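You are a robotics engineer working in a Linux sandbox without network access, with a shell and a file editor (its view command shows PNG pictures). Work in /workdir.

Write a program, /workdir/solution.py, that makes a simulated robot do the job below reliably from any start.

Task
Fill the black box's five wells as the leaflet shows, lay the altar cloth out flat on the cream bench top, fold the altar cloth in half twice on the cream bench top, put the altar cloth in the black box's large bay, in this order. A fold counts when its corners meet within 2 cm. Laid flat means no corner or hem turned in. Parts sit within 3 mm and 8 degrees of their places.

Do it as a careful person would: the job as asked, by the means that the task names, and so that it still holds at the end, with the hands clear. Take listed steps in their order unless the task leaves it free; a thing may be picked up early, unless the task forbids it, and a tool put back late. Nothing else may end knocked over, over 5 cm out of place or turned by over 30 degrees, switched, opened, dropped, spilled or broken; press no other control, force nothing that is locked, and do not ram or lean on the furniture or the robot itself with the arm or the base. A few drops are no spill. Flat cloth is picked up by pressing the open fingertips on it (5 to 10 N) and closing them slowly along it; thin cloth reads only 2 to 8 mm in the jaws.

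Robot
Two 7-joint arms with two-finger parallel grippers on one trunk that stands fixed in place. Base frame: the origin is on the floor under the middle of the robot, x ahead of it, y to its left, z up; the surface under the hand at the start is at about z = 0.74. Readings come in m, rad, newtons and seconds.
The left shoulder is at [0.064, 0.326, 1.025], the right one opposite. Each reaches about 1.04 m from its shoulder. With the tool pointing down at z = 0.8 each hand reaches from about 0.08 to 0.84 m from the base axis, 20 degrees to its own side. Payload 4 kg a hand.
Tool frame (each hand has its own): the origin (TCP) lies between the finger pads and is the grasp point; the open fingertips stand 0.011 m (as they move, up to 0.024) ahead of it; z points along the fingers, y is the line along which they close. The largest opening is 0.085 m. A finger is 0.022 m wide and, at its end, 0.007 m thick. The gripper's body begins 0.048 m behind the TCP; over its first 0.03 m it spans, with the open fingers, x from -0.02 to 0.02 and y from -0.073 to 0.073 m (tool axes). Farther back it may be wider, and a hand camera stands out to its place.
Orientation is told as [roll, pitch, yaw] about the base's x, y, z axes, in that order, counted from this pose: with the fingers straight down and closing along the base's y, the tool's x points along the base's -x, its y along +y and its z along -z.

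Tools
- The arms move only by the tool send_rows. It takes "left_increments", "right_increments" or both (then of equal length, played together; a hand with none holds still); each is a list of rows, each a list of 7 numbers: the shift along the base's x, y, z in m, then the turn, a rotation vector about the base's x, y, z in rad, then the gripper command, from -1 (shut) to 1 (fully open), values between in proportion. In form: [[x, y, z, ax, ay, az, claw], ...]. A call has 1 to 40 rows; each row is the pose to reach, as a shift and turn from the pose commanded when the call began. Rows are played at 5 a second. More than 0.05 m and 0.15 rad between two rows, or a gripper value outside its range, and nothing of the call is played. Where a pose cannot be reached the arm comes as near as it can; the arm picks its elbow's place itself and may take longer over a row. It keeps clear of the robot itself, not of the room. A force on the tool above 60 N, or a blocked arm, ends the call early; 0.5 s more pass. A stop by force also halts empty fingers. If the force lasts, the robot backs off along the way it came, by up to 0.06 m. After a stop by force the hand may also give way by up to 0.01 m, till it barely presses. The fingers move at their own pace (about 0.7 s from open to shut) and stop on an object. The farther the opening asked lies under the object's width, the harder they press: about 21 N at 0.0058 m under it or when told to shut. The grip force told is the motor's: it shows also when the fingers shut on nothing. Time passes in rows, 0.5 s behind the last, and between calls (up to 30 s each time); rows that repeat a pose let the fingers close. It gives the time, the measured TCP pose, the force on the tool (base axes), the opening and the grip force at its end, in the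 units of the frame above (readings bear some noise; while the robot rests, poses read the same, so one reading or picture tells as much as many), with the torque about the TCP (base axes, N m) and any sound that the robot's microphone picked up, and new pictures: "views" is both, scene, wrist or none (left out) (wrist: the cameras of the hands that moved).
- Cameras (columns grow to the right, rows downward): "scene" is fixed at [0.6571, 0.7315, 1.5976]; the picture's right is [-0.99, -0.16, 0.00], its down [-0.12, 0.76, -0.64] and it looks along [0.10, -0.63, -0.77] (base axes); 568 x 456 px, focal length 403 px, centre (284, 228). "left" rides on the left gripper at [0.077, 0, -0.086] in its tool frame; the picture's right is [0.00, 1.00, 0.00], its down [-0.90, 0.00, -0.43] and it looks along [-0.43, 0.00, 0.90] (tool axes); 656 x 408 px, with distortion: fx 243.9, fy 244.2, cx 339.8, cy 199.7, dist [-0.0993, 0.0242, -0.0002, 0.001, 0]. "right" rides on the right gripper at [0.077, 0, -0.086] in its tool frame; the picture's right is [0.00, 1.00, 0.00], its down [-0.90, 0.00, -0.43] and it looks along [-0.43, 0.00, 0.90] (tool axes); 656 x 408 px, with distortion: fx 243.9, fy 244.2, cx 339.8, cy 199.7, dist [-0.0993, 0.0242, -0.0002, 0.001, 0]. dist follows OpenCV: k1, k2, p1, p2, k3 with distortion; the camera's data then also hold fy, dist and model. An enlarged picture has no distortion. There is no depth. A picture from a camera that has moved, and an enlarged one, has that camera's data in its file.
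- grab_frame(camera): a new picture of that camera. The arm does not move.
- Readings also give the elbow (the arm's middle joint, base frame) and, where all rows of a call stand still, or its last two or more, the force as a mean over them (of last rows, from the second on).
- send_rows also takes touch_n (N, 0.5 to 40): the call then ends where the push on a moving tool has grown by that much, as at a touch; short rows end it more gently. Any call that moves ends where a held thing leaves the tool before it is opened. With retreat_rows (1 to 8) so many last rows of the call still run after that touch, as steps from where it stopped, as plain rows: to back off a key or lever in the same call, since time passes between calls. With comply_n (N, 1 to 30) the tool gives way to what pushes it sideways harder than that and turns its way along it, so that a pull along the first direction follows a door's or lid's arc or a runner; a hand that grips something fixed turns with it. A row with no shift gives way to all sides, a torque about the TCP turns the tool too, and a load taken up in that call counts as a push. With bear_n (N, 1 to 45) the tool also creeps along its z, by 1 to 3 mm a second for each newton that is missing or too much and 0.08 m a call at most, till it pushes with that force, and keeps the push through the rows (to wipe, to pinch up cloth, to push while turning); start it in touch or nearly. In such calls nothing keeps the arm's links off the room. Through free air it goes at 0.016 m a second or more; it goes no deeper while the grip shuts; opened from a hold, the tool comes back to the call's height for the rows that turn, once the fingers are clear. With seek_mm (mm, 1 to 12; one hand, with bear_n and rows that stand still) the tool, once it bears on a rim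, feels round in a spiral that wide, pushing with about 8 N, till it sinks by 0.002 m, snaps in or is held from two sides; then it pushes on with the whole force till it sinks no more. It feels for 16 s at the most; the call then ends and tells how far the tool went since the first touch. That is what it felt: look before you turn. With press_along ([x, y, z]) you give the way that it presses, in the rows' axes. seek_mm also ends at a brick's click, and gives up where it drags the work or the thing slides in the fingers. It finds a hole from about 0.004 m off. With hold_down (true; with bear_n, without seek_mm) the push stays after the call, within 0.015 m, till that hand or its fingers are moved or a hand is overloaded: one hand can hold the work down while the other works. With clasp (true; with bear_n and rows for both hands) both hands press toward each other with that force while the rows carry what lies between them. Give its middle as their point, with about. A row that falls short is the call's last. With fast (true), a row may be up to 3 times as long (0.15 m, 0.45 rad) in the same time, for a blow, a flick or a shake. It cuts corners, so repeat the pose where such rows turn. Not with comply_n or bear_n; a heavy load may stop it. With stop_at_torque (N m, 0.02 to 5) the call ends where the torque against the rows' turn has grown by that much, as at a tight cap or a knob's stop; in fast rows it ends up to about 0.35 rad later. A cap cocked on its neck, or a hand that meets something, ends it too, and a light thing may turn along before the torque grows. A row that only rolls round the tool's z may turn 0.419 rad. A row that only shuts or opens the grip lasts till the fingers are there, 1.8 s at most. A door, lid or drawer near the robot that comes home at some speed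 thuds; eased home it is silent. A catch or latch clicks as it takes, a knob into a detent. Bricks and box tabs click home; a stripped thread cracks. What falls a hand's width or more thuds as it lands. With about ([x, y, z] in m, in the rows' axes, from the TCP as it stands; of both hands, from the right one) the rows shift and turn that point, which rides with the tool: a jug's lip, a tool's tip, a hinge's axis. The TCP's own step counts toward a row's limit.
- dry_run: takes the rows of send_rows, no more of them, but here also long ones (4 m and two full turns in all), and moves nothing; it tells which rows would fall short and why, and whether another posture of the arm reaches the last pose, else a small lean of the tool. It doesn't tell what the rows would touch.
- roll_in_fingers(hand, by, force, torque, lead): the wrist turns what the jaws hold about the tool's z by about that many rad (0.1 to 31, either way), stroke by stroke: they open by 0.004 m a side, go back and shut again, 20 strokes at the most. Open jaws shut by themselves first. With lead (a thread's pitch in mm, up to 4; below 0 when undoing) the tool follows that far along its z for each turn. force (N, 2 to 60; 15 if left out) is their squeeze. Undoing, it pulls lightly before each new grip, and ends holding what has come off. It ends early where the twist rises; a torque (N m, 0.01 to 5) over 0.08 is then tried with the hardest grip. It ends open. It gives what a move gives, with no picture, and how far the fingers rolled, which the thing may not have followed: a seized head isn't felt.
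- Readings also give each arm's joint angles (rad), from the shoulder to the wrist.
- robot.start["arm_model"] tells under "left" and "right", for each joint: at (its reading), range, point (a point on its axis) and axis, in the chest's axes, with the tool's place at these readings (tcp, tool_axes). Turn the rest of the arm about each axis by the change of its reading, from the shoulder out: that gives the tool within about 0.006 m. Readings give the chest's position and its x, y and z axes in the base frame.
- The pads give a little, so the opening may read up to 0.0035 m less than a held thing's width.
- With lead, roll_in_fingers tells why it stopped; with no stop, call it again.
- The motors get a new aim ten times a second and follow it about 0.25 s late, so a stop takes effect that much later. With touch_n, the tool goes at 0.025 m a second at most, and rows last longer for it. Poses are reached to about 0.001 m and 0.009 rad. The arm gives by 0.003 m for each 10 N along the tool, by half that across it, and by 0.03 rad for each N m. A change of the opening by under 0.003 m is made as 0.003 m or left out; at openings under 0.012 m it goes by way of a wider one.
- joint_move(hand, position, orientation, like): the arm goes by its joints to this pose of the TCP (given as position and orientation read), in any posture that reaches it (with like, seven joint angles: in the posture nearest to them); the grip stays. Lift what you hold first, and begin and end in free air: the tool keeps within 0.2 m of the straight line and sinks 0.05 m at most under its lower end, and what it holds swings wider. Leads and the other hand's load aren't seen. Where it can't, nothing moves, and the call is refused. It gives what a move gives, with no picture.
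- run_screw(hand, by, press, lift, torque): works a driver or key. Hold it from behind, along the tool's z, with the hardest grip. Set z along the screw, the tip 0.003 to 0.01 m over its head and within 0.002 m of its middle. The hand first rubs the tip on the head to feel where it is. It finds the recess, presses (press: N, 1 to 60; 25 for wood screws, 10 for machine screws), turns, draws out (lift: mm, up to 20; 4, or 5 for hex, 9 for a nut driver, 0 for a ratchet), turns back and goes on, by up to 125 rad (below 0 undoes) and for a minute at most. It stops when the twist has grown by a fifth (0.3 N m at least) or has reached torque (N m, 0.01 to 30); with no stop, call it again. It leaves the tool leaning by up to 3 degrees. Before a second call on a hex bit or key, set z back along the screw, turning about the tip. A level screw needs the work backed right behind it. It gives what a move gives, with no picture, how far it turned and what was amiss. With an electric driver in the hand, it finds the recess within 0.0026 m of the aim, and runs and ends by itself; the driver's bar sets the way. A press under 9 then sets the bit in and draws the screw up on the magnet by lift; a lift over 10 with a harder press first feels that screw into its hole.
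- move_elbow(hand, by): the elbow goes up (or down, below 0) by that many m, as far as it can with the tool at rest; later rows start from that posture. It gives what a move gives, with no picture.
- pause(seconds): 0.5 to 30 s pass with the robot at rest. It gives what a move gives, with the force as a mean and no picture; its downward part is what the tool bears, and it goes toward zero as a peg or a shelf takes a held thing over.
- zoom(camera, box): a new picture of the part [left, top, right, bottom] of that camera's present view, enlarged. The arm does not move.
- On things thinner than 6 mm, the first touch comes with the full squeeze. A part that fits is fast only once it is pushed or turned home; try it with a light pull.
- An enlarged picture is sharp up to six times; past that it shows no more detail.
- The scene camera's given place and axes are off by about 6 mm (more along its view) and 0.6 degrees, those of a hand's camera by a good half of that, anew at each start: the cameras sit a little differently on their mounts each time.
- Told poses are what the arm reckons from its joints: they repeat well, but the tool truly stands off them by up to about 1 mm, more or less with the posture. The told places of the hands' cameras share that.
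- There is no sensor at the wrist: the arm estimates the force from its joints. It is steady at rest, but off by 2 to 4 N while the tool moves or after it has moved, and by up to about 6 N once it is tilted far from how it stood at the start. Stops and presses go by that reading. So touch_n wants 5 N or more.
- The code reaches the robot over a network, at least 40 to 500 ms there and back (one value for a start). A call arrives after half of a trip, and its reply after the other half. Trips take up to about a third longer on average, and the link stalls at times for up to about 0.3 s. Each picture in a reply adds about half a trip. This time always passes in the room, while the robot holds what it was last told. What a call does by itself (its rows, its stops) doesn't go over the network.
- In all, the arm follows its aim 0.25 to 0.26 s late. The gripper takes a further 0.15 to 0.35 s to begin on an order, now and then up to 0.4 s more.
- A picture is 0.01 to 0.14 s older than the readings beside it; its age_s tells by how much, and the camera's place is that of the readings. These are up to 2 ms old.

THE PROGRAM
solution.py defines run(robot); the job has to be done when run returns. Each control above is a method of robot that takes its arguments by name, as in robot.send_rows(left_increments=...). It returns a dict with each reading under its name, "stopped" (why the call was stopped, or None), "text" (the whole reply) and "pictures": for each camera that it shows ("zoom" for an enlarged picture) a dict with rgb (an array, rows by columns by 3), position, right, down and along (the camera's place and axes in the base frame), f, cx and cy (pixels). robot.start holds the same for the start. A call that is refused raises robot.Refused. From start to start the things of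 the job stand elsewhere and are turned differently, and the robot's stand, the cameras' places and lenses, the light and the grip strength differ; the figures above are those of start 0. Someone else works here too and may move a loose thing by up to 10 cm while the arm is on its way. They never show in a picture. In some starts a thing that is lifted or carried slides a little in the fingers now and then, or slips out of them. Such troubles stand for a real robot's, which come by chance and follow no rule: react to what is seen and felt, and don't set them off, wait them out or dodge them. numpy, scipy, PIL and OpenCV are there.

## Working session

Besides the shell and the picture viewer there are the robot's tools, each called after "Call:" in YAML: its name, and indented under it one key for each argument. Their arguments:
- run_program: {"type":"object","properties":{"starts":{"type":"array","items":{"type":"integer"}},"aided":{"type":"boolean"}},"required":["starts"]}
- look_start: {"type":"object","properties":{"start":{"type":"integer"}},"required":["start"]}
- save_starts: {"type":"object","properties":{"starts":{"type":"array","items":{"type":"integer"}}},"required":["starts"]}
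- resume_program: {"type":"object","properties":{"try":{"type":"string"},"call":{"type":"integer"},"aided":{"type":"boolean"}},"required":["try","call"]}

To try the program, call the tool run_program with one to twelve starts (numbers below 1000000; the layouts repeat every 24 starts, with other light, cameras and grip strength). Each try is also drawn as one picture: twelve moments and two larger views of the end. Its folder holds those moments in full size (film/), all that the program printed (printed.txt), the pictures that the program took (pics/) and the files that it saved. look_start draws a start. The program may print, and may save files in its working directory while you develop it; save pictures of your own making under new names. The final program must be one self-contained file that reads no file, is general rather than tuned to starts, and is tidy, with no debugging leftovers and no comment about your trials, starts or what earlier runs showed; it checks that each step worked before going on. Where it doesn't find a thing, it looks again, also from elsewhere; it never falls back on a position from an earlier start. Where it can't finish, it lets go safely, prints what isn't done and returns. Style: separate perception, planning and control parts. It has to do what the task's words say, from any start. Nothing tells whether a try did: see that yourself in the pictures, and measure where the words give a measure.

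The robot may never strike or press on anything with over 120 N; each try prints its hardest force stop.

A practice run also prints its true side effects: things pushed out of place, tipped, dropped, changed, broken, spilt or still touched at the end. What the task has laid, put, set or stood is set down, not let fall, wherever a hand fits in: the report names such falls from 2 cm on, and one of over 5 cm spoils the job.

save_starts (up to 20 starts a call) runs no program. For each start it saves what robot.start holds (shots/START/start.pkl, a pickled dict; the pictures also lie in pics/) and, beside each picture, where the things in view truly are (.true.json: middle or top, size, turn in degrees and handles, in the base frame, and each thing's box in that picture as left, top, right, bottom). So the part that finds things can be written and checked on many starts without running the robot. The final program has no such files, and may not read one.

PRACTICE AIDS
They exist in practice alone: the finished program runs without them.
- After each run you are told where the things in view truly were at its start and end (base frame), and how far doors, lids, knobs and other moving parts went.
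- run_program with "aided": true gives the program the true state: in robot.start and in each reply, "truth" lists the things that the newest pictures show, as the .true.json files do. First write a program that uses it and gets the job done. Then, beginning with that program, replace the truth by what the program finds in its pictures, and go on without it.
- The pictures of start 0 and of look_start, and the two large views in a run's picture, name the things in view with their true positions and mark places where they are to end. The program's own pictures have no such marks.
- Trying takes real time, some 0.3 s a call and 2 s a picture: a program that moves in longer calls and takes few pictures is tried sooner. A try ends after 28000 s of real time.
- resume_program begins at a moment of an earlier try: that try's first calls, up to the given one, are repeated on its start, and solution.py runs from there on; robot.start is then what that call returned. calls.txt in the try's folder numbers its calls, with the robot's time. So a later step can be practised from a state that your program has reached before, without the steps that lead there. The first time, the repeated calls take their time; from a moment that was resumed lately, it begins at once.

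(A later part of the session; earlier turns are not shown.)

```bash
cd /workdir; cat src/e_kit.py
```

```text
# ======================================================================================
# Perception: the bench, the box and the parts
# ======================================================================================

def find_bench(views):
    """The frame on the bench's front edge, nearest to the robot and heading into the bench."""
    points, inward = [], []
    for view in views:
        top = tidied(view.mask("bench"), 3, 2)
        pieces = blobs(top, 4000)
        if not pieces:
            continue
        top = np.zeros(top.shape, np.float32)
        top[tuple(np.vstack(pieces).T[::-1])] = 1
        smooth = cv2.GaussianBlur(top, (0, 0), 3)
        rim = np.argwhere((top > 0) & (cv2.erode(top, disc(1)) == 0))
        slope = np.stack([np.gradient(smooth, axis=axis)[tuple(rim.T)] for axis in (1, 0)], -1)
        slope /= np.linalg.norm(slope, axis=1, keepdims=True) + 1e-9
        rim = rim[:, ::-1].astype(float)
        lit = view.sample(view.mask("dark").astype(np.float32), (rim - 7 * slope)[None])[0] < 0.5
        rim, slope = rim[lit], slope[lit]
        along = view.on_level(rim + 2 * slope[:, ::-1] * [1, -1], BENCH_Z) - view.on_level(rim, BENCH_Z)
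        points.append(view.on_level(rim - 0.5 * slope, BENCH_Z))
        inward.append(np.arctan2(along[:, 1], along[:, 0]) - PI / 2)
    if not points:
        return None
    points, inward = np.vstack(points), np.concatenate(inward)
    best = np.zeros(len(points), bool)
    for yaw in np.arange(-1.3, 1.3, 0.01):
        facing = np.abs(wrap(inward - yaw)) < 0.3
        depth = points @ heading(yaw)
        counts, bins = np.histogram(depth[facing], np.arange(0.25, 0.9, 0.004))
        fits = facing & (np.abs(depth - bins[np.argmax(counts[1:] + counts[:-1]) + 1]) < 0.005)
        if fits.sum() > best.sum():
            best, rough = fits, yaw
    if best.sum() < 150:
        return None
    local = Frame(np.zeros(3), rough).local(points[best])
    slope, depth = np.polyfit(local[:, 1], local[:, 0], 1)
    return Frame(depth * heading(rough - slope), rough - slope)


# The box in the frame of the emblem on the bay's floor; the first axis heads for the wells.
BOX_TOP, WELL_FLOOR, EMBLEM_Z = 0.774, 0.752, 0.745
BOX_HALF, BOX_END, BAY_HALF, WELL_ROW = 0.107, 0.159, 0.102, 0.131
STAR_RING, STAR_PHASE = 0.0505, -0.008


def stars_of(box):
    angles = STAR_PHASE + np.arange(7) * 2 * PI / 7
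    return np.array([box.point(STAR_RING * np.cos(a), STAR_RING * np.sin(a), EMBLEM_Z) for a in angles])


def box_clearance(box, points):
    """How far these points lie outside the box's outline."""
    local = box.local(points) - [(BOX_END - BOX_HALF) / 2, 0]
    beyond = np.abs(local) - [(BOX_END + BOX_HALF) / 2, BOX_HALF]
    return np.linalg.norm(np.maximum(beyond, 0), axis=-1) + np.minimum(beyond.max(-1), 0)


def star_pixels(view):
    """The middles of the small gold spots that lie on a dark ground."""
    rgb = cv2.GaussianBlur(view.rgb.astype(np.float32), (0, 0), 0.6) / view.white.astype(np.float32)
    light, warmth, pixels = rgb @ np.float32([0.7, 0.3, 0]), rgb[..., 0] - rgb[..., 2], []
    raised = cv2.morphologyEx(light, cv2.MORPH_TOPHAT, disc(7))
    for piece in blobs((raised > 0.07) & (warmth > 0.0), 3):
        low, high = piece.min(0) - 4, piece.max(0) + 5
        if not (view.inside(low, 0) and view.inside(high, 0)):
            continue
        window = light[low[1]:high[1], low[0]:high[0]]
        own = np.zeros(window.shape, np.uint8)
        own[tuple((piece - low).T[::-1])] = 1
        near = cv2.dilate(own, disc(1)) > 0
        ground = window[(cv2.dilate(own, disc(3)) > 0) & ~near]
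        if np.percentile(ground, 85) < min(0.5, 0.75 * window[near].max()):
            weight = np.clip(window[near] - np.median(ground) - 0.02, 0, None)
            extent = np.ptp(view.on_level(piece, EMBLEM_Z), axis=0).max()
            if 0.003 < extent < 0.017:
                pixels.append(weight @ np.argwhere(near)[:, ::-1] / weight.sum() + low)
    return np.reshape(pixels, (-1, 2))


def outline_fit(view, box):
    """How much more of the bench shows just outside the box's outline than just inside it."""
    points = box.grid(np.arange(-0.14, 0.2, 0.01), np.arange(-0.14, 0.145, 0.01), BOX_TOP - 0.015)
    pixels, clearance = view.project(points), box_clearance(box, points)
    pale, shown = view.sample(view.mask("bench").astype(np.float32), pixels), view.inside(pixels)
    outer, inner = pale[shown & (clearance > 0.008) & (clearance < 0.03)], pale[shown & (clearance < -0.008)]
    return outer.mean() - 5 * inner.mean() if len(outer) > 20 and len(inner) > 100 else -1.0


def find_box(view, before=None):
    """The box's frame and the pixels of the stars that gave it, by number; or None.
    The ring of stars fits seven ways round: the outline decides, and in doubt the way that the box stood before."""
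    pixels = star_pixels(view)
    if len(pixels) < 5:
        return None
    seen = view.on_level(pixels, EMBLEM_Z)

    def gaps(frame):
        return np.linalg.norm(stars_of(frame)[:, None] - seen, axis=-1)

    def merit(frame):
        return outline_fit(view, frame) + 0.4 * bool(before and abs(wrap(frame.yaw - before.yaw)) < PI / 7)

    rings = []
    for one, other in itertools.permutations(seen, 2):
        for angle in np.array([1, 2, 3]) * PI / 7:
            if abs(span(one, other) / (2 * STAR_RING * np.sin(angle)) - 1) < 0.06:
                centre = (one + other) / 2 + STAR_RING * np.cos(angle) * np.cross(UP, unit(other - one))
                rings.append(Frame(centre, bearing(one - centre) - STAR_PHASE))
    rings.sort(key=lambda frame: np.minimum(gaps(frame).min(1), 0.005).sum())
    for ring in rings[:1]:
        box = max((Frame(ring.origin, wrap(ring.yaw + k * 2 * PI / 7)) for k in range(7)), key=merit)
        numbers = np.flatnonzero(gaps(box).min(1) < 0.004)
        if len(numbers) >= 5 and merit(box) > 0.2:
            matches = gaps(box).argmin(1)[numbers]
            fit = least_squares(
                lambda x: (stars_of(Frame(at_height(x, EMBLEM_Z), x[2]))[numbers] - seen[matches]).ravel(),
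                [*box.origin[:2], box.yaw], loss="soft_l1", f_scale=0.0005)
            return Frame(at_height(fit.x, EMBLEM_Z), fit.x[2]), dict(zip(numbers, pixels[matches]))
    return None


def fit_mount(sightings, box):
    """The camera's true seat on the hand, from sightings (picture, stars) of the box at rest.
    Returns it with the misfit in metres."""
    def misfits(x):
        stars, parts = stars_of(Frame(at_height(x[6:], EMBLEM_Z), x[8])), []
        for picture, seen in sightings:
            view = View(picture, x[:6])
            parts.append((view.project(stars[list(seen)]) - list(seen.values())).ravel() * view.pixel_size(stars[0]))
        return np.r_[np.concatenate(parts), 0.0005 * x[:3] / 0.004, 0.0005 * x[3:6] / 0.006]

    fit = least_squares(misfits, np.r_[np.zeros(6), box.origin[:2], box.yaw], x_scale=0.001)
    return fit.x[:6], float(np.sqrt(np.mean(fit.fun[:-6] ** 2)))


def well_of(box, part, z=WELL_FLOOR):
    return box.point(WELL_ROW, part.well, z)


def ground_at(box, point):
    """The height of what a part would rest on there."""
    if box_clearance(box, point) > 0:
        return BENCH_Z
    if any(span(point, well_of(box, part)) < 0.008 for part in PARTS):
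        return WELL_FLOOR
    return EMBLEM_Z if box.local(point)[0] < BAY_HALF else BOX_TOP


@dataclass(frozen=True)
class Look:
    """A piece of a part that stands out by its colours, as (radius, height) rings.
    Gaps in it up to twice `bridge` are closed."""
    colours: tuple
    rings: tuple
    sides: int = 24
    bridge: float = 0.002

    def outline(self):
        angles = (np.arange(self.sides) + 0.5) * 2 * PI / self.sides
        return np.array([[r * np.sin(a), r * np.cos(a), z] for r, z in self.rings for a in angles])

    @property
    def middle(self):
        return (self.rings[0][1] + self.rings[-1][1]) / 2


@dataclass(frozen=True)
class Part:
    """A part of the kit. `well` is its well's place along the row, `body` how it looks from the side,
    `tops` how from above, and `mark` the heights between which it has a pattern, or the colour of its first
    top, that its other end lacks."""
    name: str
    width: float
    height: float
    well: float
    body: Look
    tops: tuple = ()
    mark: tuple = (0.0, 0.0)

    @property
    def prism(self):
        return self.body.sides == 6


# In the order of the leaflet's steps.
PARTS = (
    Part("votive candle", 0.032, 0.058, 0.0808,
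         Look(("red",), ((0.016, 0), (0.016, 0.0575))), mark=(0.0615, 0.064)),
    Part("moon oil bottle", 0.026, 0.078, 0.0387,
         Look(("blue",), ((0.0125, 0), (0.0125, 0.047), (0.008, 0.062)), bridge=0.01),
         (Look(("cap",), ((0.0087, 0.062), (0.0087, 0.078))), Look(("blue",), ((0.012, 0.047), (0.008, 0.06)))),
         (0.036, 0.046)),
    Part("rose salt jar", 0.030, 0.062, -0.0024,
         Look(("pink", "cork"), ((0.0147, 0), (0.0147, 0.048), (0.0128, 0.062))),
         (Look(("cork",), ((0.0115, 0.051), (0.0128, 0.062))),), (0.054, 0.06)),
    Part("jade point", 0.024, 0.072, -0.0433,
         Look(("green",), ((0.0137, 0), (0.0137, 0.054), (0, 0.072)), sides=6)),
    Part("incense tube", 0.026, 0.065, -0.0824,
         Look(("yellow",), ((0.0128, 0), (0.0128, 0.065))), mark=(0.039, 0.058)),
)
RAYS = np.array([[np.cos(a), np.sin(a)] for a in np.arange(32) * PI / 16])


@dataclass
class Pose:
    """Where a part is: the middle of its foot, and its axes with the third toward its top.
    The second axis stands square to two of a prism's faces."""
    foot: np.ndarray
    axes: np.ndarray
    misfit: float = 0.0

    @property
    def upright(self):
        return self.axes[2, 2] > 0.9

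    def along(self, height):
        return self.foot + height * self.axes[:, 2]

    def held_at(self, at, axes):
        """This pose in the frame of a tool."""
        return Pose(axes.T @ (self.foot - at), axes.T @ self.axes)

    def carried_to(self, at, axes):
        """This pose, given in a tool's frame, in the base frame."""
        return Pose(at + axes @ self.foot, axes @ self.axes)


def look_blobs(view, look, near):
    """The pixel groups that have the look's colours and could be it by their size, if it is about as
    far off as the point `near`."""
    size = max(view.pixel_size(near), 5e-5)
    mask = tidied(view.mask(*look.colours), max(1, 0.001 / size), 0)
    return [own for piece in blobs(tidied(mask, 0, look.bridge / size), 6e-5 / size ** 2)
            for own in [piece[mask[tuple(piece.T[::-1])]]] if 6e-5 < len(own) * size ** 2 < 6e-3]


def nearest_blob(view, look, point):
    pixel = view.project(point)
    return min(look_blobs(view, look, point), default=None,
               key=lambda piece: np.linalg.norm(piece.mean(0) - pixel) * view.pixel_size(point) - 0.3 * np.sqrt(
                   len(piece)) * view.pixel_size(point))


def fit_outline(sights, look, pose_of, guess, prior=lambda x: []):
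    """Fit pose_of(x) so that the look's outline touches the piece of each (view, piece) from all sides."""
    middle = pose_of(np.asarray(guess, float)).along(look.middle)
    extents = [(view, (piece @ RAYS.T).max(0) + 0.5, view.pixel_size(middle)) for view, piece in sights]

    def misfits(x):
        pose = pose_of(x[:-1])
        points = pose.foot + look.outline @ pose.axes.T
        gaps = [(extent - (view.project(points) @ RAYS.T).max(0)) * size - x[-1] for view, extent, size in extents]
        return np.r_[np.concatenate(gaps), x[-1], prior(x[:-1])]

    fit = least_squares(misfits, [*guess, 0], loss="soft_l1", f_scale=0.0004, x_scale=0.001, max_nfev=40)
    pose = pose_of(fit.x[:-1])
    blur = 1.5 * extents[0][2]
    pose.misfit = float(np.mean(np.abs(fit.fun[:len(RAYS) * len(sights)])) + max(abs(fit.x[-1]) - blur, 0) / 2)
    return pose


def fit_standing(view, look, piece, box):
    ground = BENCH_Z
    for _ in range(2):
        middle = view.on_level(piece.mean(0), ground + look.middle)
        ground = ground_at(box, middle)
    prism = look.sides == 6
    return min((fit_outline([(view, piece)], look,
                            lambda x: Pose(at_height(x, ground), turn(UP * (yaw + 30 * x[2] * prism))), [*middle[:2], 0])
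                for yaw in ((0, 0.35, 0.7) if prism else (0,))), key=lambda pose: pose.misfit)


def fit_lying(sights, part, box):
    """The two best poses of a fallen part, one for each way round. Several views also tell how it is propped."""
    view, piece = sights[0]
    points = view.on_level(piece[::max(1, len(piece) // 400)], BENCH_Z + part.width / 2)
    middle = points.mean(0)
    level = min(ground_at(box, middle), BOX_TOP) + part.width / 2
    way = bearing(np.linalg.svd(points - middle, full_matrices=False)[2][0])
    free, poses = len(sights) > 1, []
    for yaw in (way, way + PI):
        def pose_of(x):
            axes = turn(UP * (yaw + 30 * x[2])) @ turn([0, PI / 2 - 30 * x[4] * free, 0]) @ turn(UP * PI / 2)
            return Pose(at_height(x, level + x[3] * free) - part.body.middle * axes[:, 2], axes)

        poses.append(fit_outline(sights, part.body, pose_of, [*middle[:2], 0, 0, 0], lambda x: 0.03 * x[3:]))
    return sorted(poses, key=lambda pose: pose.misfit)


def mark_strength(view, part, pose):
    """How clearly the picture has the part's mark where this pose would have it."""
    toward = unit(view.origin - pose.along(part.mark[0]))
    across = unit(np.cross(toward, pose.axes[:, 2]))
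    radius = part.width / 2 if part.mark[0] < part.height else 0.0
    patch = np.array([[pose.along(h) + across * s + toward * 0.9 * radius for h in np.linspace(*part.mark, 24)]
                      for s in np.linspace(-1, 1, 24) * max(0.5 * radius, 0.003)])
    if "cork" in part.body.colours:
        return float(view.sample(view.mask("cork").astype(np.float32), view.project(patch)).mean())
    grey = view.rgb.astype(np.float32).mean(-1)
    fine, coarse = (cv2.GaussianBlur(grey, (0, 0), width / view.pixel_size(pose.foot)) for width in (0.0004, 0.001))
    return float(np.abs(view.sample(fine - coarse, view.project(patch))).mean())


def find_fallen(views, part, near, box):
    """The pose of a part that lies near this point, from close views; or None."""
    sights = [(view, piece) for view in views for piece in [nearest_blob(view, part.body, near)] if piece is not None]
    if not sights:
        return None
    poses = fit_lying(sights, part, box)
    if poses[1].misfit < poses[0].misfit + 0.0004 and part.mark[1]:
        poses.sort(key=lambda pose: -sum(mark_strength(view, part, pose) for view, _ in sights))
    return poses[0] if poses[0].misfit < 0.002 else None


def on_bench(view, piece):
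    """Whether the pixel group has the bench top or what lies on it round about, and not the floor."""
    middle, reach = piece.mean(0), 4 + 1.2 * np.ptp(piece, axis=0).max() / 2
    ring = middle + reach * RAYS
    ring = ring[view.inside(ring)]
    return len(ring) > 8 and view.sample(view.mask("bench", "cap", "purple").astype(np.float32), ring[None]).mean() > 0.3


def find_part(view, part, near, box, fallen=True):
    """The poses that the part could be in by this picture, the best fit first."""
    poses = []
    for look in part.tops or (part.body,):
        poses += [fit_standing(view, look, piece, box)
                  for piece in look_blobs(view, look, at_height(near, BENCH_Z + look.middle)) if on_bench(view, piece)]
    if fallen:
        poses += [fit_lying([(view, piece)], part, box)[0]
                  for piece in look_blobs(view, part.body, at_height(near, BENCH_Z + 0.015)) if on_bench(view, piece)]
    return sorted(poses, key=lambda pose: pose.misfit)


def shows_in_well(view, box, part):
    """Whether the part's colours fill the place where its upper half belongs, and do not reach out of the part's outline."""
    foot, rings, mask = well_of(box, part), part.body.outline, tidied(view.mask(*part.body.colours), 1, 0)
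    upper, roomy = view.silhouette(foot + np.maximum(rings, [-1, -1, 0.03])), view.silhouette(foot + rings * [1.35, 1.35, 1.06])
    pieces = [piece for piece in blobs(mask) if upper[tuple(piece.T[::-1])].any()]
    return (bool(pieces) and mask[upper].mean() > (0.02 if "blue" in part.body.colours else 0.35)
            and roomy[tuple(np.vstack(pieces).T[::-1])].mean() > 0.85)


def rides_along(before, after):
    """Whether the box's stars keep their places in these pictures, between which the hand has risen."""
    first, second = star_pixels(before), star_pixels(after)
    log("stars", len(first), len(second), len(first) and len(second) and np.linalg.norm(first[:, None] - second, axis=-1).min(1))  # DEV
    return min(len(first), len(second)) > 1 and np.median(np.linalg.norm(first[:, None] - second, axis=-1).min(1)) < 13


def is_bare(view, spot, radius=0.05):
    """Whether the picture shows nothing but bench top round this spot."""
    pixels = view.project(spot + np.c_[RAYS, np.zeros(len(RAYS))] * radius * np.array([0.2, 0.6, 1])[:, None, None])
    return view.inside(pixels).all() and view.sample(view.mask("bench").astype(np.float32), pixels).mean() > 0.9
```

```bash
cd /workdir; cat src/h_wells.py; ls runs/123_start261/pics | head -60; cat runs/123_start261/calls.txt | head -60
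```

```text
# ======================================================================================
# Control: filling the wells
# ======================================================================================

class Wells:
    """Finds the box and the parts and seats these, with the hand that is nearer to the box."""

    def __init__(self, arms, eyes, bench):
        self.arms, self.eyes, self.bench = arms, eyes, bench
        self.hand, self.box, self.overview = "right", None, None
        self.poses, self.seated = {}, set()

    # ---- looking

    def lookouts(self):
        """Pictures of the bench top from one place after another, the box's surroundings first."""
        lefts = (-0.3, 0.0, -0.55, 0.3, 0.55)
        if self.box:
            lefts = self.bench.local(self.box.origin)[1] + np.array([0.0, 0.2, -0.25, 0.45])
        for ahead, left in itertools.product((0.17, 0.08), lefts):
            target = self.bench.point(ahead, left, BENCH_Z)
            hand = self.hand if self.box else nearer_hand(target)
            facings = (self.bench.yaw, bearing(target - SHOULDER[hand]))
            pose = viewpoint(hand, target, 0.4, facings, ahead=0.2)
            if pose:
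                self.hand = hand
                self.arms.travel(hand, *pose, OVER_PARTS, FULL_OPEN)
                self.overview = self.eyes.look(hand, rebalance=True)
                yield self.overview

    def prepare(self):
        """Find the box, calibrate the camera on its stars and note where the parts are."""
        for view in self.lookouts():
            found = find_box(view)
            if found and self.calibrate(view, *found):
                self.note(self.eyes.view(self.hand, view.picture))
                return
        raise Failed("the box was not found")

    def calibrate(self, view, box, stars):
        sightings = [(view.picture, stars)]
        for swing in (1.2, -1.2):
            facings = [self.bench.yaw + swing * share for share in (1, 0.8, 0.6, 0.4, 0)]
            pose = viewpoint(self.hand, box.origin, 0.24, facings, ahead=0.1)
            if pose:
                self.arms.travel(self.hand, *pose, OVER_PARTS)
                view = self.eyes.look(self.hand)
                sightings += [(view.picture, found[1]) for found in [find_box(view)] if found]
        mount, misfit = fit_mount(sightings, box)
        log("calib", len(sightings), mount, misfit)  # DEV
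        if len(sightings) < 3 or misfit > 0.0005:
            return False
        self.eyes.mount[self.hand] = mount
        return self.note_box(self.eyes.view(self.hand, view.picture))

    def note_box(self, view):
        found = find_box(view, self.box)
        if found:
            self.box and span(self.box.origin, found[0].origin) > 0.002 and log("BOX MOVED", self.box, found[0])  # DEV
            self.box = found[0]
        return bool(found)

    def find_box_again(self):
        """A new picture that shows the box."""
        for view in self.lookouts():
            if self.note_box(view):
                return view
        raise Failed("the box was not found")

    def sightings(self, view, part, near, allowed=0.0012):
        """The likely poses of the part on the bench's front half, the best first."""
        allowed += 0.7 * view.pixel_size(at_height(near, BENCH_Z + 0.04))
        return [pose for pose in find_part(view, part, near, self.box)
                if pose.misfit < allowed and -0.01 < self.bench.local(pose.along(0.03))[0] < 0.4
                and not any(span(pose.foot, well_of(self.box, other)) < 0.012 for other in self.seated)]

    def note(self, view):
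        """Note where the picture shows the parts that are still to be seated."""
        middle = view.on_level(view.centre, BENCH_Z)
        for part in set(PARTS) - self.seated:
            for pose in self.sightings(view, part, middle)[:1]:
                self.poses[part] = pose
        log("noted", {p.name[:4]: (q.foot[:2].round(3).tolist(), q.upright, round(q.misfit, 4)) for p, q in self.poses.items()})  # DEV

    def obstacles(self, but=None):
        poses = {**self.poses, **{part: Pose(well_of(self.box, part), np.eye(3)) for part in self.seated}}
        return obstacle_points(self.box, {part: pose for part, pose in poses.items() if part != but})

    def leads(self, part):
        if part in self.poses:
            yield self.poses.pop(part)
        for view in self.lookouts():
            self.note_box(view)
            self.note(view)
            self.poses.pop(part, None)
            yield from self.sightings(view, part, view.on_level(view.centre, BENCH_Z))[:3]

    def locate(self, part):
        """The part's pose, as seen from close by just now."""
        for lead in self.leads(part):
            for _ in range(3):
                pose = self.inspect_standing(part, lead) if lead.upright else self.inspect_fallen(part, lead)
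                log("inspect", part.name, lead.foot, lead.upright, "->", pose and (pose.foot.round(4).tolist(), pose.axes[:, 2].round(2).tolist(), round(pose.misfit, 5)), tell(self.arms, part))  # DEV
                if pose and pose.upright == lead.upright and span(pose.along(0.03), lead.along(0.03)) < 0.012:
                    return pose
                lead = pose or self.second_guess(part, lead)
                if not lead:
                    break
        raise Failed(f"the {part.name} was not found")

    def second_guess(self, part, lead):
        """Where else the part may be, by a new picture: at the same place the other way up, or elsewhere."""
        view = self.eyes.look(self.hand)
        self.note_box(view)
        poses = [pose for pose in self.sightings(view, part, lead.foot, allowed=0.004)
                 if pose.upright != lead.upright and span(pose.along(0.03), lead.along(0.03)) < 0.05]
        poses += [pose for pose in self.sightings(view, part, lead.foot) if span(pose.foot, lead.foot) > 0.012]
        return min(poses, key=lambda pose: pose.misfit - 0.001 * (pose.upright != lead.upright), default=None)

    def inspect_standing(self, part, lead):
        grasp = plan_standing_grasp(self.hand, self.box, part, lead, self.obstacles(part))
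        if not grasp:
            return None
        hover = at_height(grasp.at, lead.foot[2] + 0.122) - 0.012 * unit(at_height(grasp.axes[:, 0], 0))
        self.arms.travel(self.hand, hover, grasp.axes, max(hover[2], OVER_PARTS - 0.01), 0.06)
        view = self.eyes.close_up(self.hand, lead.along(part.height), 0.035)
        poses = find_part(view, part, lead.foot, self.box, fallen=False)
        return poses[0] if poses and poses[0].misfit < 0.0007 else None

    def inspect_fallen(self, part, lead):
        middle, views = lead.along(part.height / 2), []
        outward = bearing(middle - SHOULDER[self.hand])
        above = viewpoint(self.hand, middle, 0.24, (outward,), ahead=0.1)
        for shift in (0.09, -0.09, 0.0) if above else ():
            at = above[0] + shift * heading(outward + PI / 2)
            if spare_reach(self.hand, at, above[1]) > 0:
                self.arms.travel(self.hand, at, above[1], OVER_PARTS, FULL_OPEN)
                views.insert(0, self.eyes.close_up(self.hand, middle, 0.06))
        pose = find_fallen(views, part, middle, self.box)
        return pose if pose and abs(pose.axes[2, 2]) < 0.8 else None

    # ---- handling

    def holds(self, part):
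        return self.arms.opening(self.hand) > part.width - 0.008

    def take(self, part, pose, grasp):
        """Shut the fingers on the part. Returns its pose in the tool's frame, or None with the hand back up."""
        arms, hand = self.arms, self.hand
        top = max(pose.along(part.height)[2], pose.foot[2] + part.width / 2, BOX_TOP)
        above = at_height(grasp.at, top + 0.027)
        arms.travel(hand, above, grasp.axes, max(above[2], min(arms.place(hand)[2], OVER_PARTS - 0.015)), grasp.opening)
        arms.go(hand, Step(grasp.at, grasp.axes), touch_n=8)
        log("take", arms.place(hand) - grasp.at, "room", grasp.room)  # DEV
        if np.linalg.norm(arms.place(hand) - grasp.at) < 0.007:
            arms.go(hand, Step(opening=0.0))
            log("grip", arms.opening(hand))  # DEV
            if abs(arms.opening(hand) - (grasp.opening - JAW_PLAY)) < 0.007:
                held = pose.held_at(arms.place(hand), arms.axes(hand))
                held.foot[1] -= held.along(part.height / 2)[1]
                return held
        self.let_go(grasp.opening)
        return None

    def let_go(self, opening, back=0.0):
        arms, hand = self.arms, self.hand
        clear = arms.place(hand) - back * unit(at_height(arms.axes(hand)[:, 0], 0) + 1e-6) + 0.3 * back * UP
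        arms.go(hand, Step(opening=opening), Step(), Step(), Step(clear), Step(at_height(clear, OVER_PARTS)))

    def put_on_bench(self, part, held, upright):
        """Stand the held part on a free spot, or lay it there so that it can be stood up."""
        arms, hand = self.arms, self.hand
        opening = min(FULL_OPEN, arms.opening(hand) + JAW_PLAY + 0.004)
        grid = self.bench.grid(np.arange(0.09, 0.25, 0.03), np.arange(-0.6, 0.6, 0.03), BENCH_Z).reshape(-1, 3)
        spots = [spot for spot in grid if is_bare(self.overview, spot)]
        goal = plan_set_down(hand, self.box, part, held, held.carried_to(arms.place(hand), arms.axes(hand)),
                             upright, spots, self.obstacles(part))
        if not goal:
            raise Failed(f"there is no free spot for the {part.name}")
        at, axes = goal
        log("put on bench", upright, at, axes[:, 2])  # DEV
        arms.travel(hand, at + SLIDE_ROOM * UP, axes, OVER_PARTS + SLIDE_ROOM)
        if self.holds(part):
            arms.go(hand, Step(at - 0.015 * UP, axes), touch_n=7)
            log("touch", arms.place(hand) - at, arms.reading["right_joint angles"], tell(arms, part))  # DEV
            self.poses[part] = held.carried_to(at_height(arms.place(hand), at[2]), arms.axes(hand))
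        self.let_go(opening, back=0.05 if axes[2, 2] > -0.6 else 0.0)

    def stand_up(self, part, pose):
        grasp = plan_lying_grasp(self.hand, part, pose, self.obstacles(part))
        if not grasp:
            raise Failed(f"the {part.name} lies out of reach")
        held = self.take(part, pose, grasp)
        if held:
            self.put_on_bench(part, held, upright=grasp.raises)

    def carry(self, part, held, axes, spot, rise=0.0, then=()):
        """Bring the held part's foot over the spot, high enough to go on over the spots `then`."""
        arms, hand = self.arms, self.hand
        route = [arms.place(hand) + arms.axes(hand) @ held.foot, spot, *then]
        at = at_height(spot, carry_lift(route, self.obstacles(part)) + rise) - axes @ held.foot
        arms.travel(hand, at, axes, at[2])
        self.holds(part) or log("LOST", arms.place(hand))  # DEV
        return self.holds(part)

    def lower(self, held, axes, spot, rim):
        """Lower the held part until it touches, and tell how far above the spot its foot then is."""
        arms, hand = self.arms, self.hand
        home = spot - axes @ held.foot
        over = home + UP * (rim - spot[2] + SLIDE_ROOM)
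        if arms.go(hand, Step(at_height(home, arms.place(hand)[2]), axes), Step(over)):
            arms.settle(hand, over, axes)
            arms.go(hand, Step(home - 0.006 * UP, axes), touch_n=7)
        return arms.place(hand)[2] - home[2]

    def is_wedged(self):
        """Whether the box comes along when the held part is raised a little. If so, both are set back."""
        low, before = self.arms.place(self.hand), self.eyes.look(self.hand)
        self.arms.go(self.hand, Step(low + 0.04 * UP, rows=4), Step())
        if not rides_along(before, self.eyes.look(self.hand)):
            return False
        self.arms.go(self.hand, Step(low - 0.008 * UP), touch_n=9)
        return True

    def seat(self, part, held):
        """Carry the held part to its well and lower it in. True if it has gone to the bottom."""
        arms, hand = self.arms, self.hand
        lean = np.arccos(-arms.axes(hand)[2, 2])

        def seating_axes():
            return tool(seating_facing(hand, self.box, part, lean) or self.box.yaw + PI / 2, lean)

        for attempt in range(3):
            near_end = -np.sign(seating_axes()[:, 0] @ heading(self.box.yaw + PI / 2))
            for inward, rise in ((0.0, 0.0), (0.06, 0.08), (0.13, 0.15)):
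                before = self.box.point(WELL_ROW, part.well + 0.04 * near_end, 0)
                if not self.carry(part, held, seating_axes(), self.box.point(WELL_ROW - inward, 0.09 * near_end, 0),
                                  rise, [before]):
                    return False
                if self.note_box(self.eyes.look(hand)):
                    break
            axes = seating_axes()
            if attempt:
                floor, before = self.box.point(0.04, 0, EMBLEM_Z), self.box.point(0.08, part.well, 0)
                self.carry(part, held, axes, floor)
                held.foot = held.foot - axes.T @ UP * self.lower(held, axes, floor, EMBLEM_Z)
                log("gauged", held.foot, tell(arms, part))  # DEV
                self.carry(part, held, axes, before, 0.02)
            short = self.lower(held, axes, well_of(self.box, part), BOX_TOP)
            log("insert", attempt, short, arms.force(hand), tell(arms, part))  # DEV
            if attempt and 0.006 < short < 0.024 and self.holds(part):
                level = arms.place(hand)[2]
                arms.go(hand, Step(rows=2), bear_n=9, seek_mm=4, press_along=[0, 0, -1])
                short += arms.place(hand)[2] - level
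                log("seek", short, tell(arms, part))  # DEV
            if not self.holds(part):
                return False
            if -0.005 < short < 0.006 or self.is_wedged():
                self.let_go(part.width + JAW_PLAY)
                return True
        self.put_on_bench(part, held, upright=True)
        return False

    def is_seated(self, part):
        view = self.eyes.look(self.hand)
        self.note_box(view)
        return shows_in_well(view, self.box, part)

    def place(self, part):
        for attempt in range(8):
            if attempt or self.arms.is_flipped(self.hand):
                log("rest", attempt, self.arms.reading[self.hand + "_joint angles"])  # DEV
                self.arms.rest(self.hand)
            pose = self.locate(part)
            if not pose.upright:
                self.stand_up(part, pose)
                continue
            grasp = plan_standing_grasp(self.hand, self.box, part, pose, self.obstacles(part))
            held = grasp and self.take(part, pose, grasp)
            if held and self.seat(part, held) and self.is_seated(part):
                self.seated.add(part)
                log("SEATED", part.name, well_of(self.box, part), tell(self.arms, part))  # DEV
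                return
        raise Failed(f"the {part.name} would not go into its well")

    def check(self, first):
        """Note which parts stand in their wells, by this picture and, while one does not show, by others from elsewhere."""
        self.seated = set()
        for view in itertools.chain([first], self.lookouts()):
            self.seated |= {part for part in PARTS if shows_in_well(view, self.box, part)}
            if len(self.seated) == len(PARTS):
                break
        log("check", [p.name for p in self.seated])  # DEV

    def fill(self):
        self.prepare()
        for _ in range(3):
            for part in PARTS:
                if part not in self.seated:
                    self.place(part)
            self.check(self.find_box_again())
            if len(self.seated) == len(PARTS):
                return
        raise Failed("the parts do not stay in their wells")
000_left.json
000_left.png
000_right.json
000_right.png
000_scene.json
000_scene.png
006_right.json
006_right.png
009_right.json
009_right.png
012_right.json
012_right.png
014_zoom.json
014_zoom.png
021_right.json
021_right.png
029_right.json
029_right.png
031_right.json
031_right.png
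034_right.json
034_right.png
036_right.json
036_right.png
039_zoom.json
039_zoom.png
040_right.json
040_right.png
042_right.json
042_right.png
045_right.json
045_right.png
047_right.json
047_right.png
050_right.json
050_right.png
053_zoom.json
053_zoom.png
054_right.json
054_right.png
056_right.json
056_right.png
1 7.6 s joint_move
2 15.3 s joint_move
3 17.1 s send_rows
4 17.5 s grab_frame
5 21.1 s send_rows
6 21.4 s grab_frame
7 27.1 s send_rows
8 27.5 s grab_frame
9 32.0 s send_rows
10 32.4 s zoom
11 34.5 s send_rows
12 36.7 s send_rows
13 38.7 s send_rows
14 40.4 s send_rows
15 40.8 s grab_frame
16 43.1 s send_rows
17 44.1 s send_rows
18 45.3 s send_rows
19 48.6 s send_rows
20 51.2 s send_rows
21 51.6 s grab_frame
22 54.2 s send_rows
23 54.6 s grab_frame
24 57.9 s send_rows
25 58.2 s grab_frame
26 62.4 s send_rows
27 62.8 s grab_frame
28 67.1 s send_rows
29 67.4 s zoom
30 68.0 s grab_frame
31 71.5 s send_rows
32 71.9 s grab_frame
33 77.3 s send_rows
34 77.7 s grab_frame
35 81.1 s send_rows
36 81.4 s grab_frame
37 86.5 s send_rows
38 86.9 s grab_frame
39 91.9 s send_rows
40 92.3 s zoom
41 93.0 s grab_frame
42 96.2 s send_rows
43 96.5 s grab_frame
44 99.6 s send_rows
45 104.0 s send_rows
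```

```bash
cd /workdir; cat src/d_view.py; cat src/g_eyes.py; python3 dev/grid.py 3 620 'runs/123_start261/pics/0[0-5][0-9]_[rz]*.png' ; cat dev/grid.py
```

```text
# ======================================================================================
# Perception: pictures and cameras
# ======================================================================================

# Colours as bounds on (log red/green, log blue/green, brightness), all relative to the bench top.
COLOURS = {
    "bench": ((-0.07, 0.07), (-0.09, 0.09), (0.55, 9)),
    "ground": ((-0.09, 0.12), (-0.16, 0.14), (0.3, 9)),
    "dark": ((-0.3, 0.3), (-0.2, 0.45), (0, 0.4)),
    "cap": ((-0.3, 0.15), (0.04, 0.4), (0, 0.42)),
    "red": ((0.55, 9), (-0.5, 0.5), (0.12, 9)),
    "yellow": ((-0.2, 0.26), (-9, -0.62), (0.18, 9)),
    "green": ((-9, -0.14), (-0.6, 0.1), (0.12, 9)),
    "cork": ((0.16, 0.5), (-1.2, -0.34), (0.18, 9)),
    "pink": ((0.09, 0.5), (-0.04, 0.3), (0.25, 9)),
    "blue": ((-9, -0.03), (0.42, 9), (0.15, 9)),
    "print": ((0.1, 0.9), (-9, 9), (0.12, 9)),
    "purple": ((0.12, 0.9), (0.4, 9), (0.12, 9)),
}


def bench_colour(rgb):
    """The colour of the lit bench top in a picture that shows much of it."""
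    rgb = np.asarray(rgb)[::4, ::4].reshape(-1, 3).astype(float)
    red, green, blue = rgb.T
    pale = rgb[(blue > 0.6 * red) & (blue < 0.99 * red) & (green > 0.8 * red) & (green > 90)]
    if len(pale) < 200:
        return np.array([215.0, 205.0, 180.0])
    return np.median(pale[pale[:, 1] >= np.percentile(pale[:, 1], 55)], axis=0)


def shades(rgb, white):
    """The three measures of COLOURS. An overexposed green or red counts as no weaker than in the bench top's colour."""
    rgb = rgb.astype(np.float32)
    for k in (1, 0):
        rgb[..., k] = np.maximum(rgb[..., k], (rgb[..., k] > 248) * rgb[..., k + 1] * white[k] / white[k + 1])
    logs = np.log((rgb + 4) / (white + 4).astype(np.float32))
    return logs[..., 0] - logs[..., 1], logs[..., 2] - logs[..., 1], np.exp(logs.max(-1))


def coloured(shade, *names):
    return np.any([np.all([(low < part) & (part < high) for part, (low, high) in zip(shade, COLOURS[name])], 0)
                   for name in names], 0)


def disc(radius):
    return cv2.getStructuringElement(cv2.MORPH_ELLIPSE, (2 * int(radius) + 1,) * 2)


def tidied(mask, specks, holes):
    """The mask without specks and holes up to these radii."""
    mask = cv2.morphologyEx(mask.astype(np.uint8), cv2.MORPH_OPEN, disc(specks))
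    return cv2.morphologyEx(mask, cv2.MORPH_CLOSE, disc(holes)) > 0


def blobs(mask, least=1):
    """The mask's connected pieces as arrays of (column, row), the largest first."""
    count, labels, stats, _ = cv2.connectedComponentsWithStats(mask.astype(np.uint8))
    pieces = []
    for label in sorted(range(1, count), key=lambda k: -stats[k, 4]):
        left, top, width, height, area = stats[label]
        if area >= least:
            pieces.append(np.argwhere(labels[top:top + height, left:left + width] == label)[:, ::-1] + [left, top])
    return pieces


class View:
    """A picture with its camera. `mount` corrects the told pose: a shift and a turn in camera axes."""

    def __init__(self, picture, mount=np.zeros(6), white=None):
        self.picture, self.white = picture, white
        self.rgb = np.asarray(picture["rgb"])
        told = Rotation.from_matrix(np.column_stack([picture[k] for k in ("right", "down", "along")])).as_matrix()
        self.origin = np.array(picture["position"], float) + told @ mount[:3]
        self.axes = told @ turn(mount[3:])
        self.focal = np.array([picture["f"], picture.get("fy", picture["f"])], float)
        self.centre = np.array([picture["cx"], picture["cy"]], float) - 0.5
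        self.dist = np.array(picture.get("dist", np.zeros(5)), float)
        self.size = np.array(self.rgb.shape[1::-1])

    def project(self, points):
        local = (np.asarray(points, float) - self.origin) @ self.axes
        flat = local[..., :2] / np.maximum(local[..., 2:], 1e-3)
        x, y = flat[..., 0], flat[..., 1]
        k1, k2, p1, p2, k3 = self.dist
        r2 = np.minimum(x * x + y * y, 4.0)
        gain = 1 + r2 * (k1 + r2 * (k2 + r2 * k3))
        bent = np.stack([x * gain + 2 * p1 * x * y + p2 * (r2 + 2 * x * x),
                         y * gain + 2 * p2 * x * y + p1 * (r2 + 2 * y * y)], -1)
        return bent * self.focal + self.centre

    def rays(self, pixels):
        pixels = np.asarray(pixels, float)
        bent = ((pixels - self.centre) / self.focal).reshape(-1, 1, 2)
        flat = cv2.undistortPointsIter(bent, np.eye(3), self.dist, None, None, (cv2.TERM_CRITERIA_COUNT, 20, 0))
        rays = np.c_[flat[:, 0], np.ones(len(flat))] @ self.axes.T
        return (rays / np.linalg.norm(rays, axis=1, keepdims=True)).reshape(*pixels.shape[:-1], 3)

    def on_level(self, pixels, z):
        """Where the pixels' rays meet the level plane at height z."""
        rays = self.rays(pixels)
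        return self.origin + rays * (z - self.origin[2]) / np.minimum(rays[..., 2:], -1e-3)

    def inside(self, pixels, margin=2):
        return np.all((pixels >= margin) & (pixels <= self.size - 1 - margin), axis=-1)

    def sample(self, image, pixels):
        """The image's values at these pixels, which come as a two-dimensional array of them."""
        pixels = pixels.astype(np.float32)
        return cv2.remap(image, pixels[..., 0], pixels[..., 1], cv2.INTER_LINEAR)

    def silhouette(self, points):
        """The mask of what the hull of these points covers."""
        mask = np.zeros(self.rgb.shape[:2], np.uint8)
        return cv2.fillConvexPoly(mask, cv2.convexHull(self.project(points).round().astype(np.int32)), 1) > 0

    def pixel_size(self, point):
        return float((point - self.origin) @ self.axes[:, 2]) / self.focal[0]

    def shade(self):
        return shades(cv2.GaussianBlur(self.rgb.astype(np.float32), (0, 0), 0.8), self.white)

    def mask(self, *names):
        return coloured(self.shade, *names)

class Eyes:
    """Takes pictures with the hands' cameras and keeps what is known about these."""

    def __init__(self, robot, arms):
        self.robot, self.arms = robot, arms
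        self.mount = {hand: np.zeros(6) for hand in HANDS}
        self.lens = {hand: robot.start["pictures"][hand] for hand in HANDS}
        self.white = {hand: bench_colour(self.lens[hand]["rgb"]) for hand in HANDS}
        self.seat = {}
        for hand in HANDS:
            view, axes = View(self.lens[hand]), arms.axes(hand)
            self.seat[hand] = axes.T @ (view.origin - arms.place(hand)), axes.T @ view.axes

    def view(self, hand, picture):
        return View(picture, self.mount[hand], self.white[hand])

    def expected(self, hand):
        """The camera as it stands now, without a new picture."""
        shift, axes = (self.arms.axes(hand) @ part for part in self.seat[hand])
        return self.view(hand, {**self.lens[hand], "position": self.arms.place(hand) + shift,
                                "right": axes[:, 0], "down": axes[:, 1], "along": axes[:, 2]})

    def look(self, hand, rebalance=False):
        """A new picture. With `rebalance` the bench top in it sets the camera's white."""
        picture = self.robot.grab_frame(camera=hand)["pictures"][hand]
        if rebalance:
            self.white[hand] = bench_colour(picture["rgb"])
        return self.view(hand, picture)

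    def close_up(self, hand, points, margin):
        """An enlarged picture that holds these points with a margin in metres round them."""
        camera = self.expected(hand)
        points = np.reshape(points, (-1, 3))
        pixels, margin = camera.project(points), margin / camera.pixel_size(points.mean(0))
        low, high = pixels.min(0) - margin, pixels.max(0) + margin
        half = min(max(np.max((high - low) / camera.size), 1 / 6), 1) * camera.size / 2
        middle = np.clip((low + high) / 2, half, camera.size - half)
        box = [int(v) for v in (*(middle - half), *(middle + half))]
        return self.view(hand, self.robot.zoom(camera=hand, box=box)["pictures"]["zoom"])
import sys,cv2,glob,numpy as np,os
# grid.py cols width pattern...   (patterns relative to runs/)
cols=int(sys.argv[1]); W=int(sys.argv[2]); fs=[]
for p in sys.argv[3:]: fs+=sorted(glob.glob('/workdir/runs/'+p+'.png'))
ims=[]
for f in fs:
    im=cv2.imread(f); k=W/im.shape[1]; im=cv2.resize(im,(W,int(im.shape[0]*k)),interpolation=cv2.INTER_AREA if k<1 else cv2.INTER_CUBIC)
    cv2.putText(im,f.split('/')[3].split('start')[-1]+' '+os.path.basename(f)[:-4],(3,14),0,0.45,(0,0,255),1); ims.append(im)
H=max(i.shape[0] for i in ims); out=np.zeros(((len(ims)+cols-1)//cols*H,cols*W,3),np.uint8)
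for k,i in enumerate(ims): out[k//cols*H:k//cols*H+i.shape[0],k%cols*W:k%cols*W+W]=i
cv2.imwrite('/workdir/tmp/a.png',out); print(len(fs),out.shape)Traceback (most recent call last):
  File "/workdir/dev/grid.py", line 9, in <module>
    H=max(i.shape[0] for i in ims); out=np.zeros(((len(ims)+cols-1)//cols*H,cols*W,3),np.uint8)
ValueError: max() iterable argument is empty
```

```bash
cd /workdir; python3 dev/grid.py 3 620 '123_start261/pics/0[0-5][0-9]_[rz]*'
```

```text
19 (2723, 1860, 3)
```

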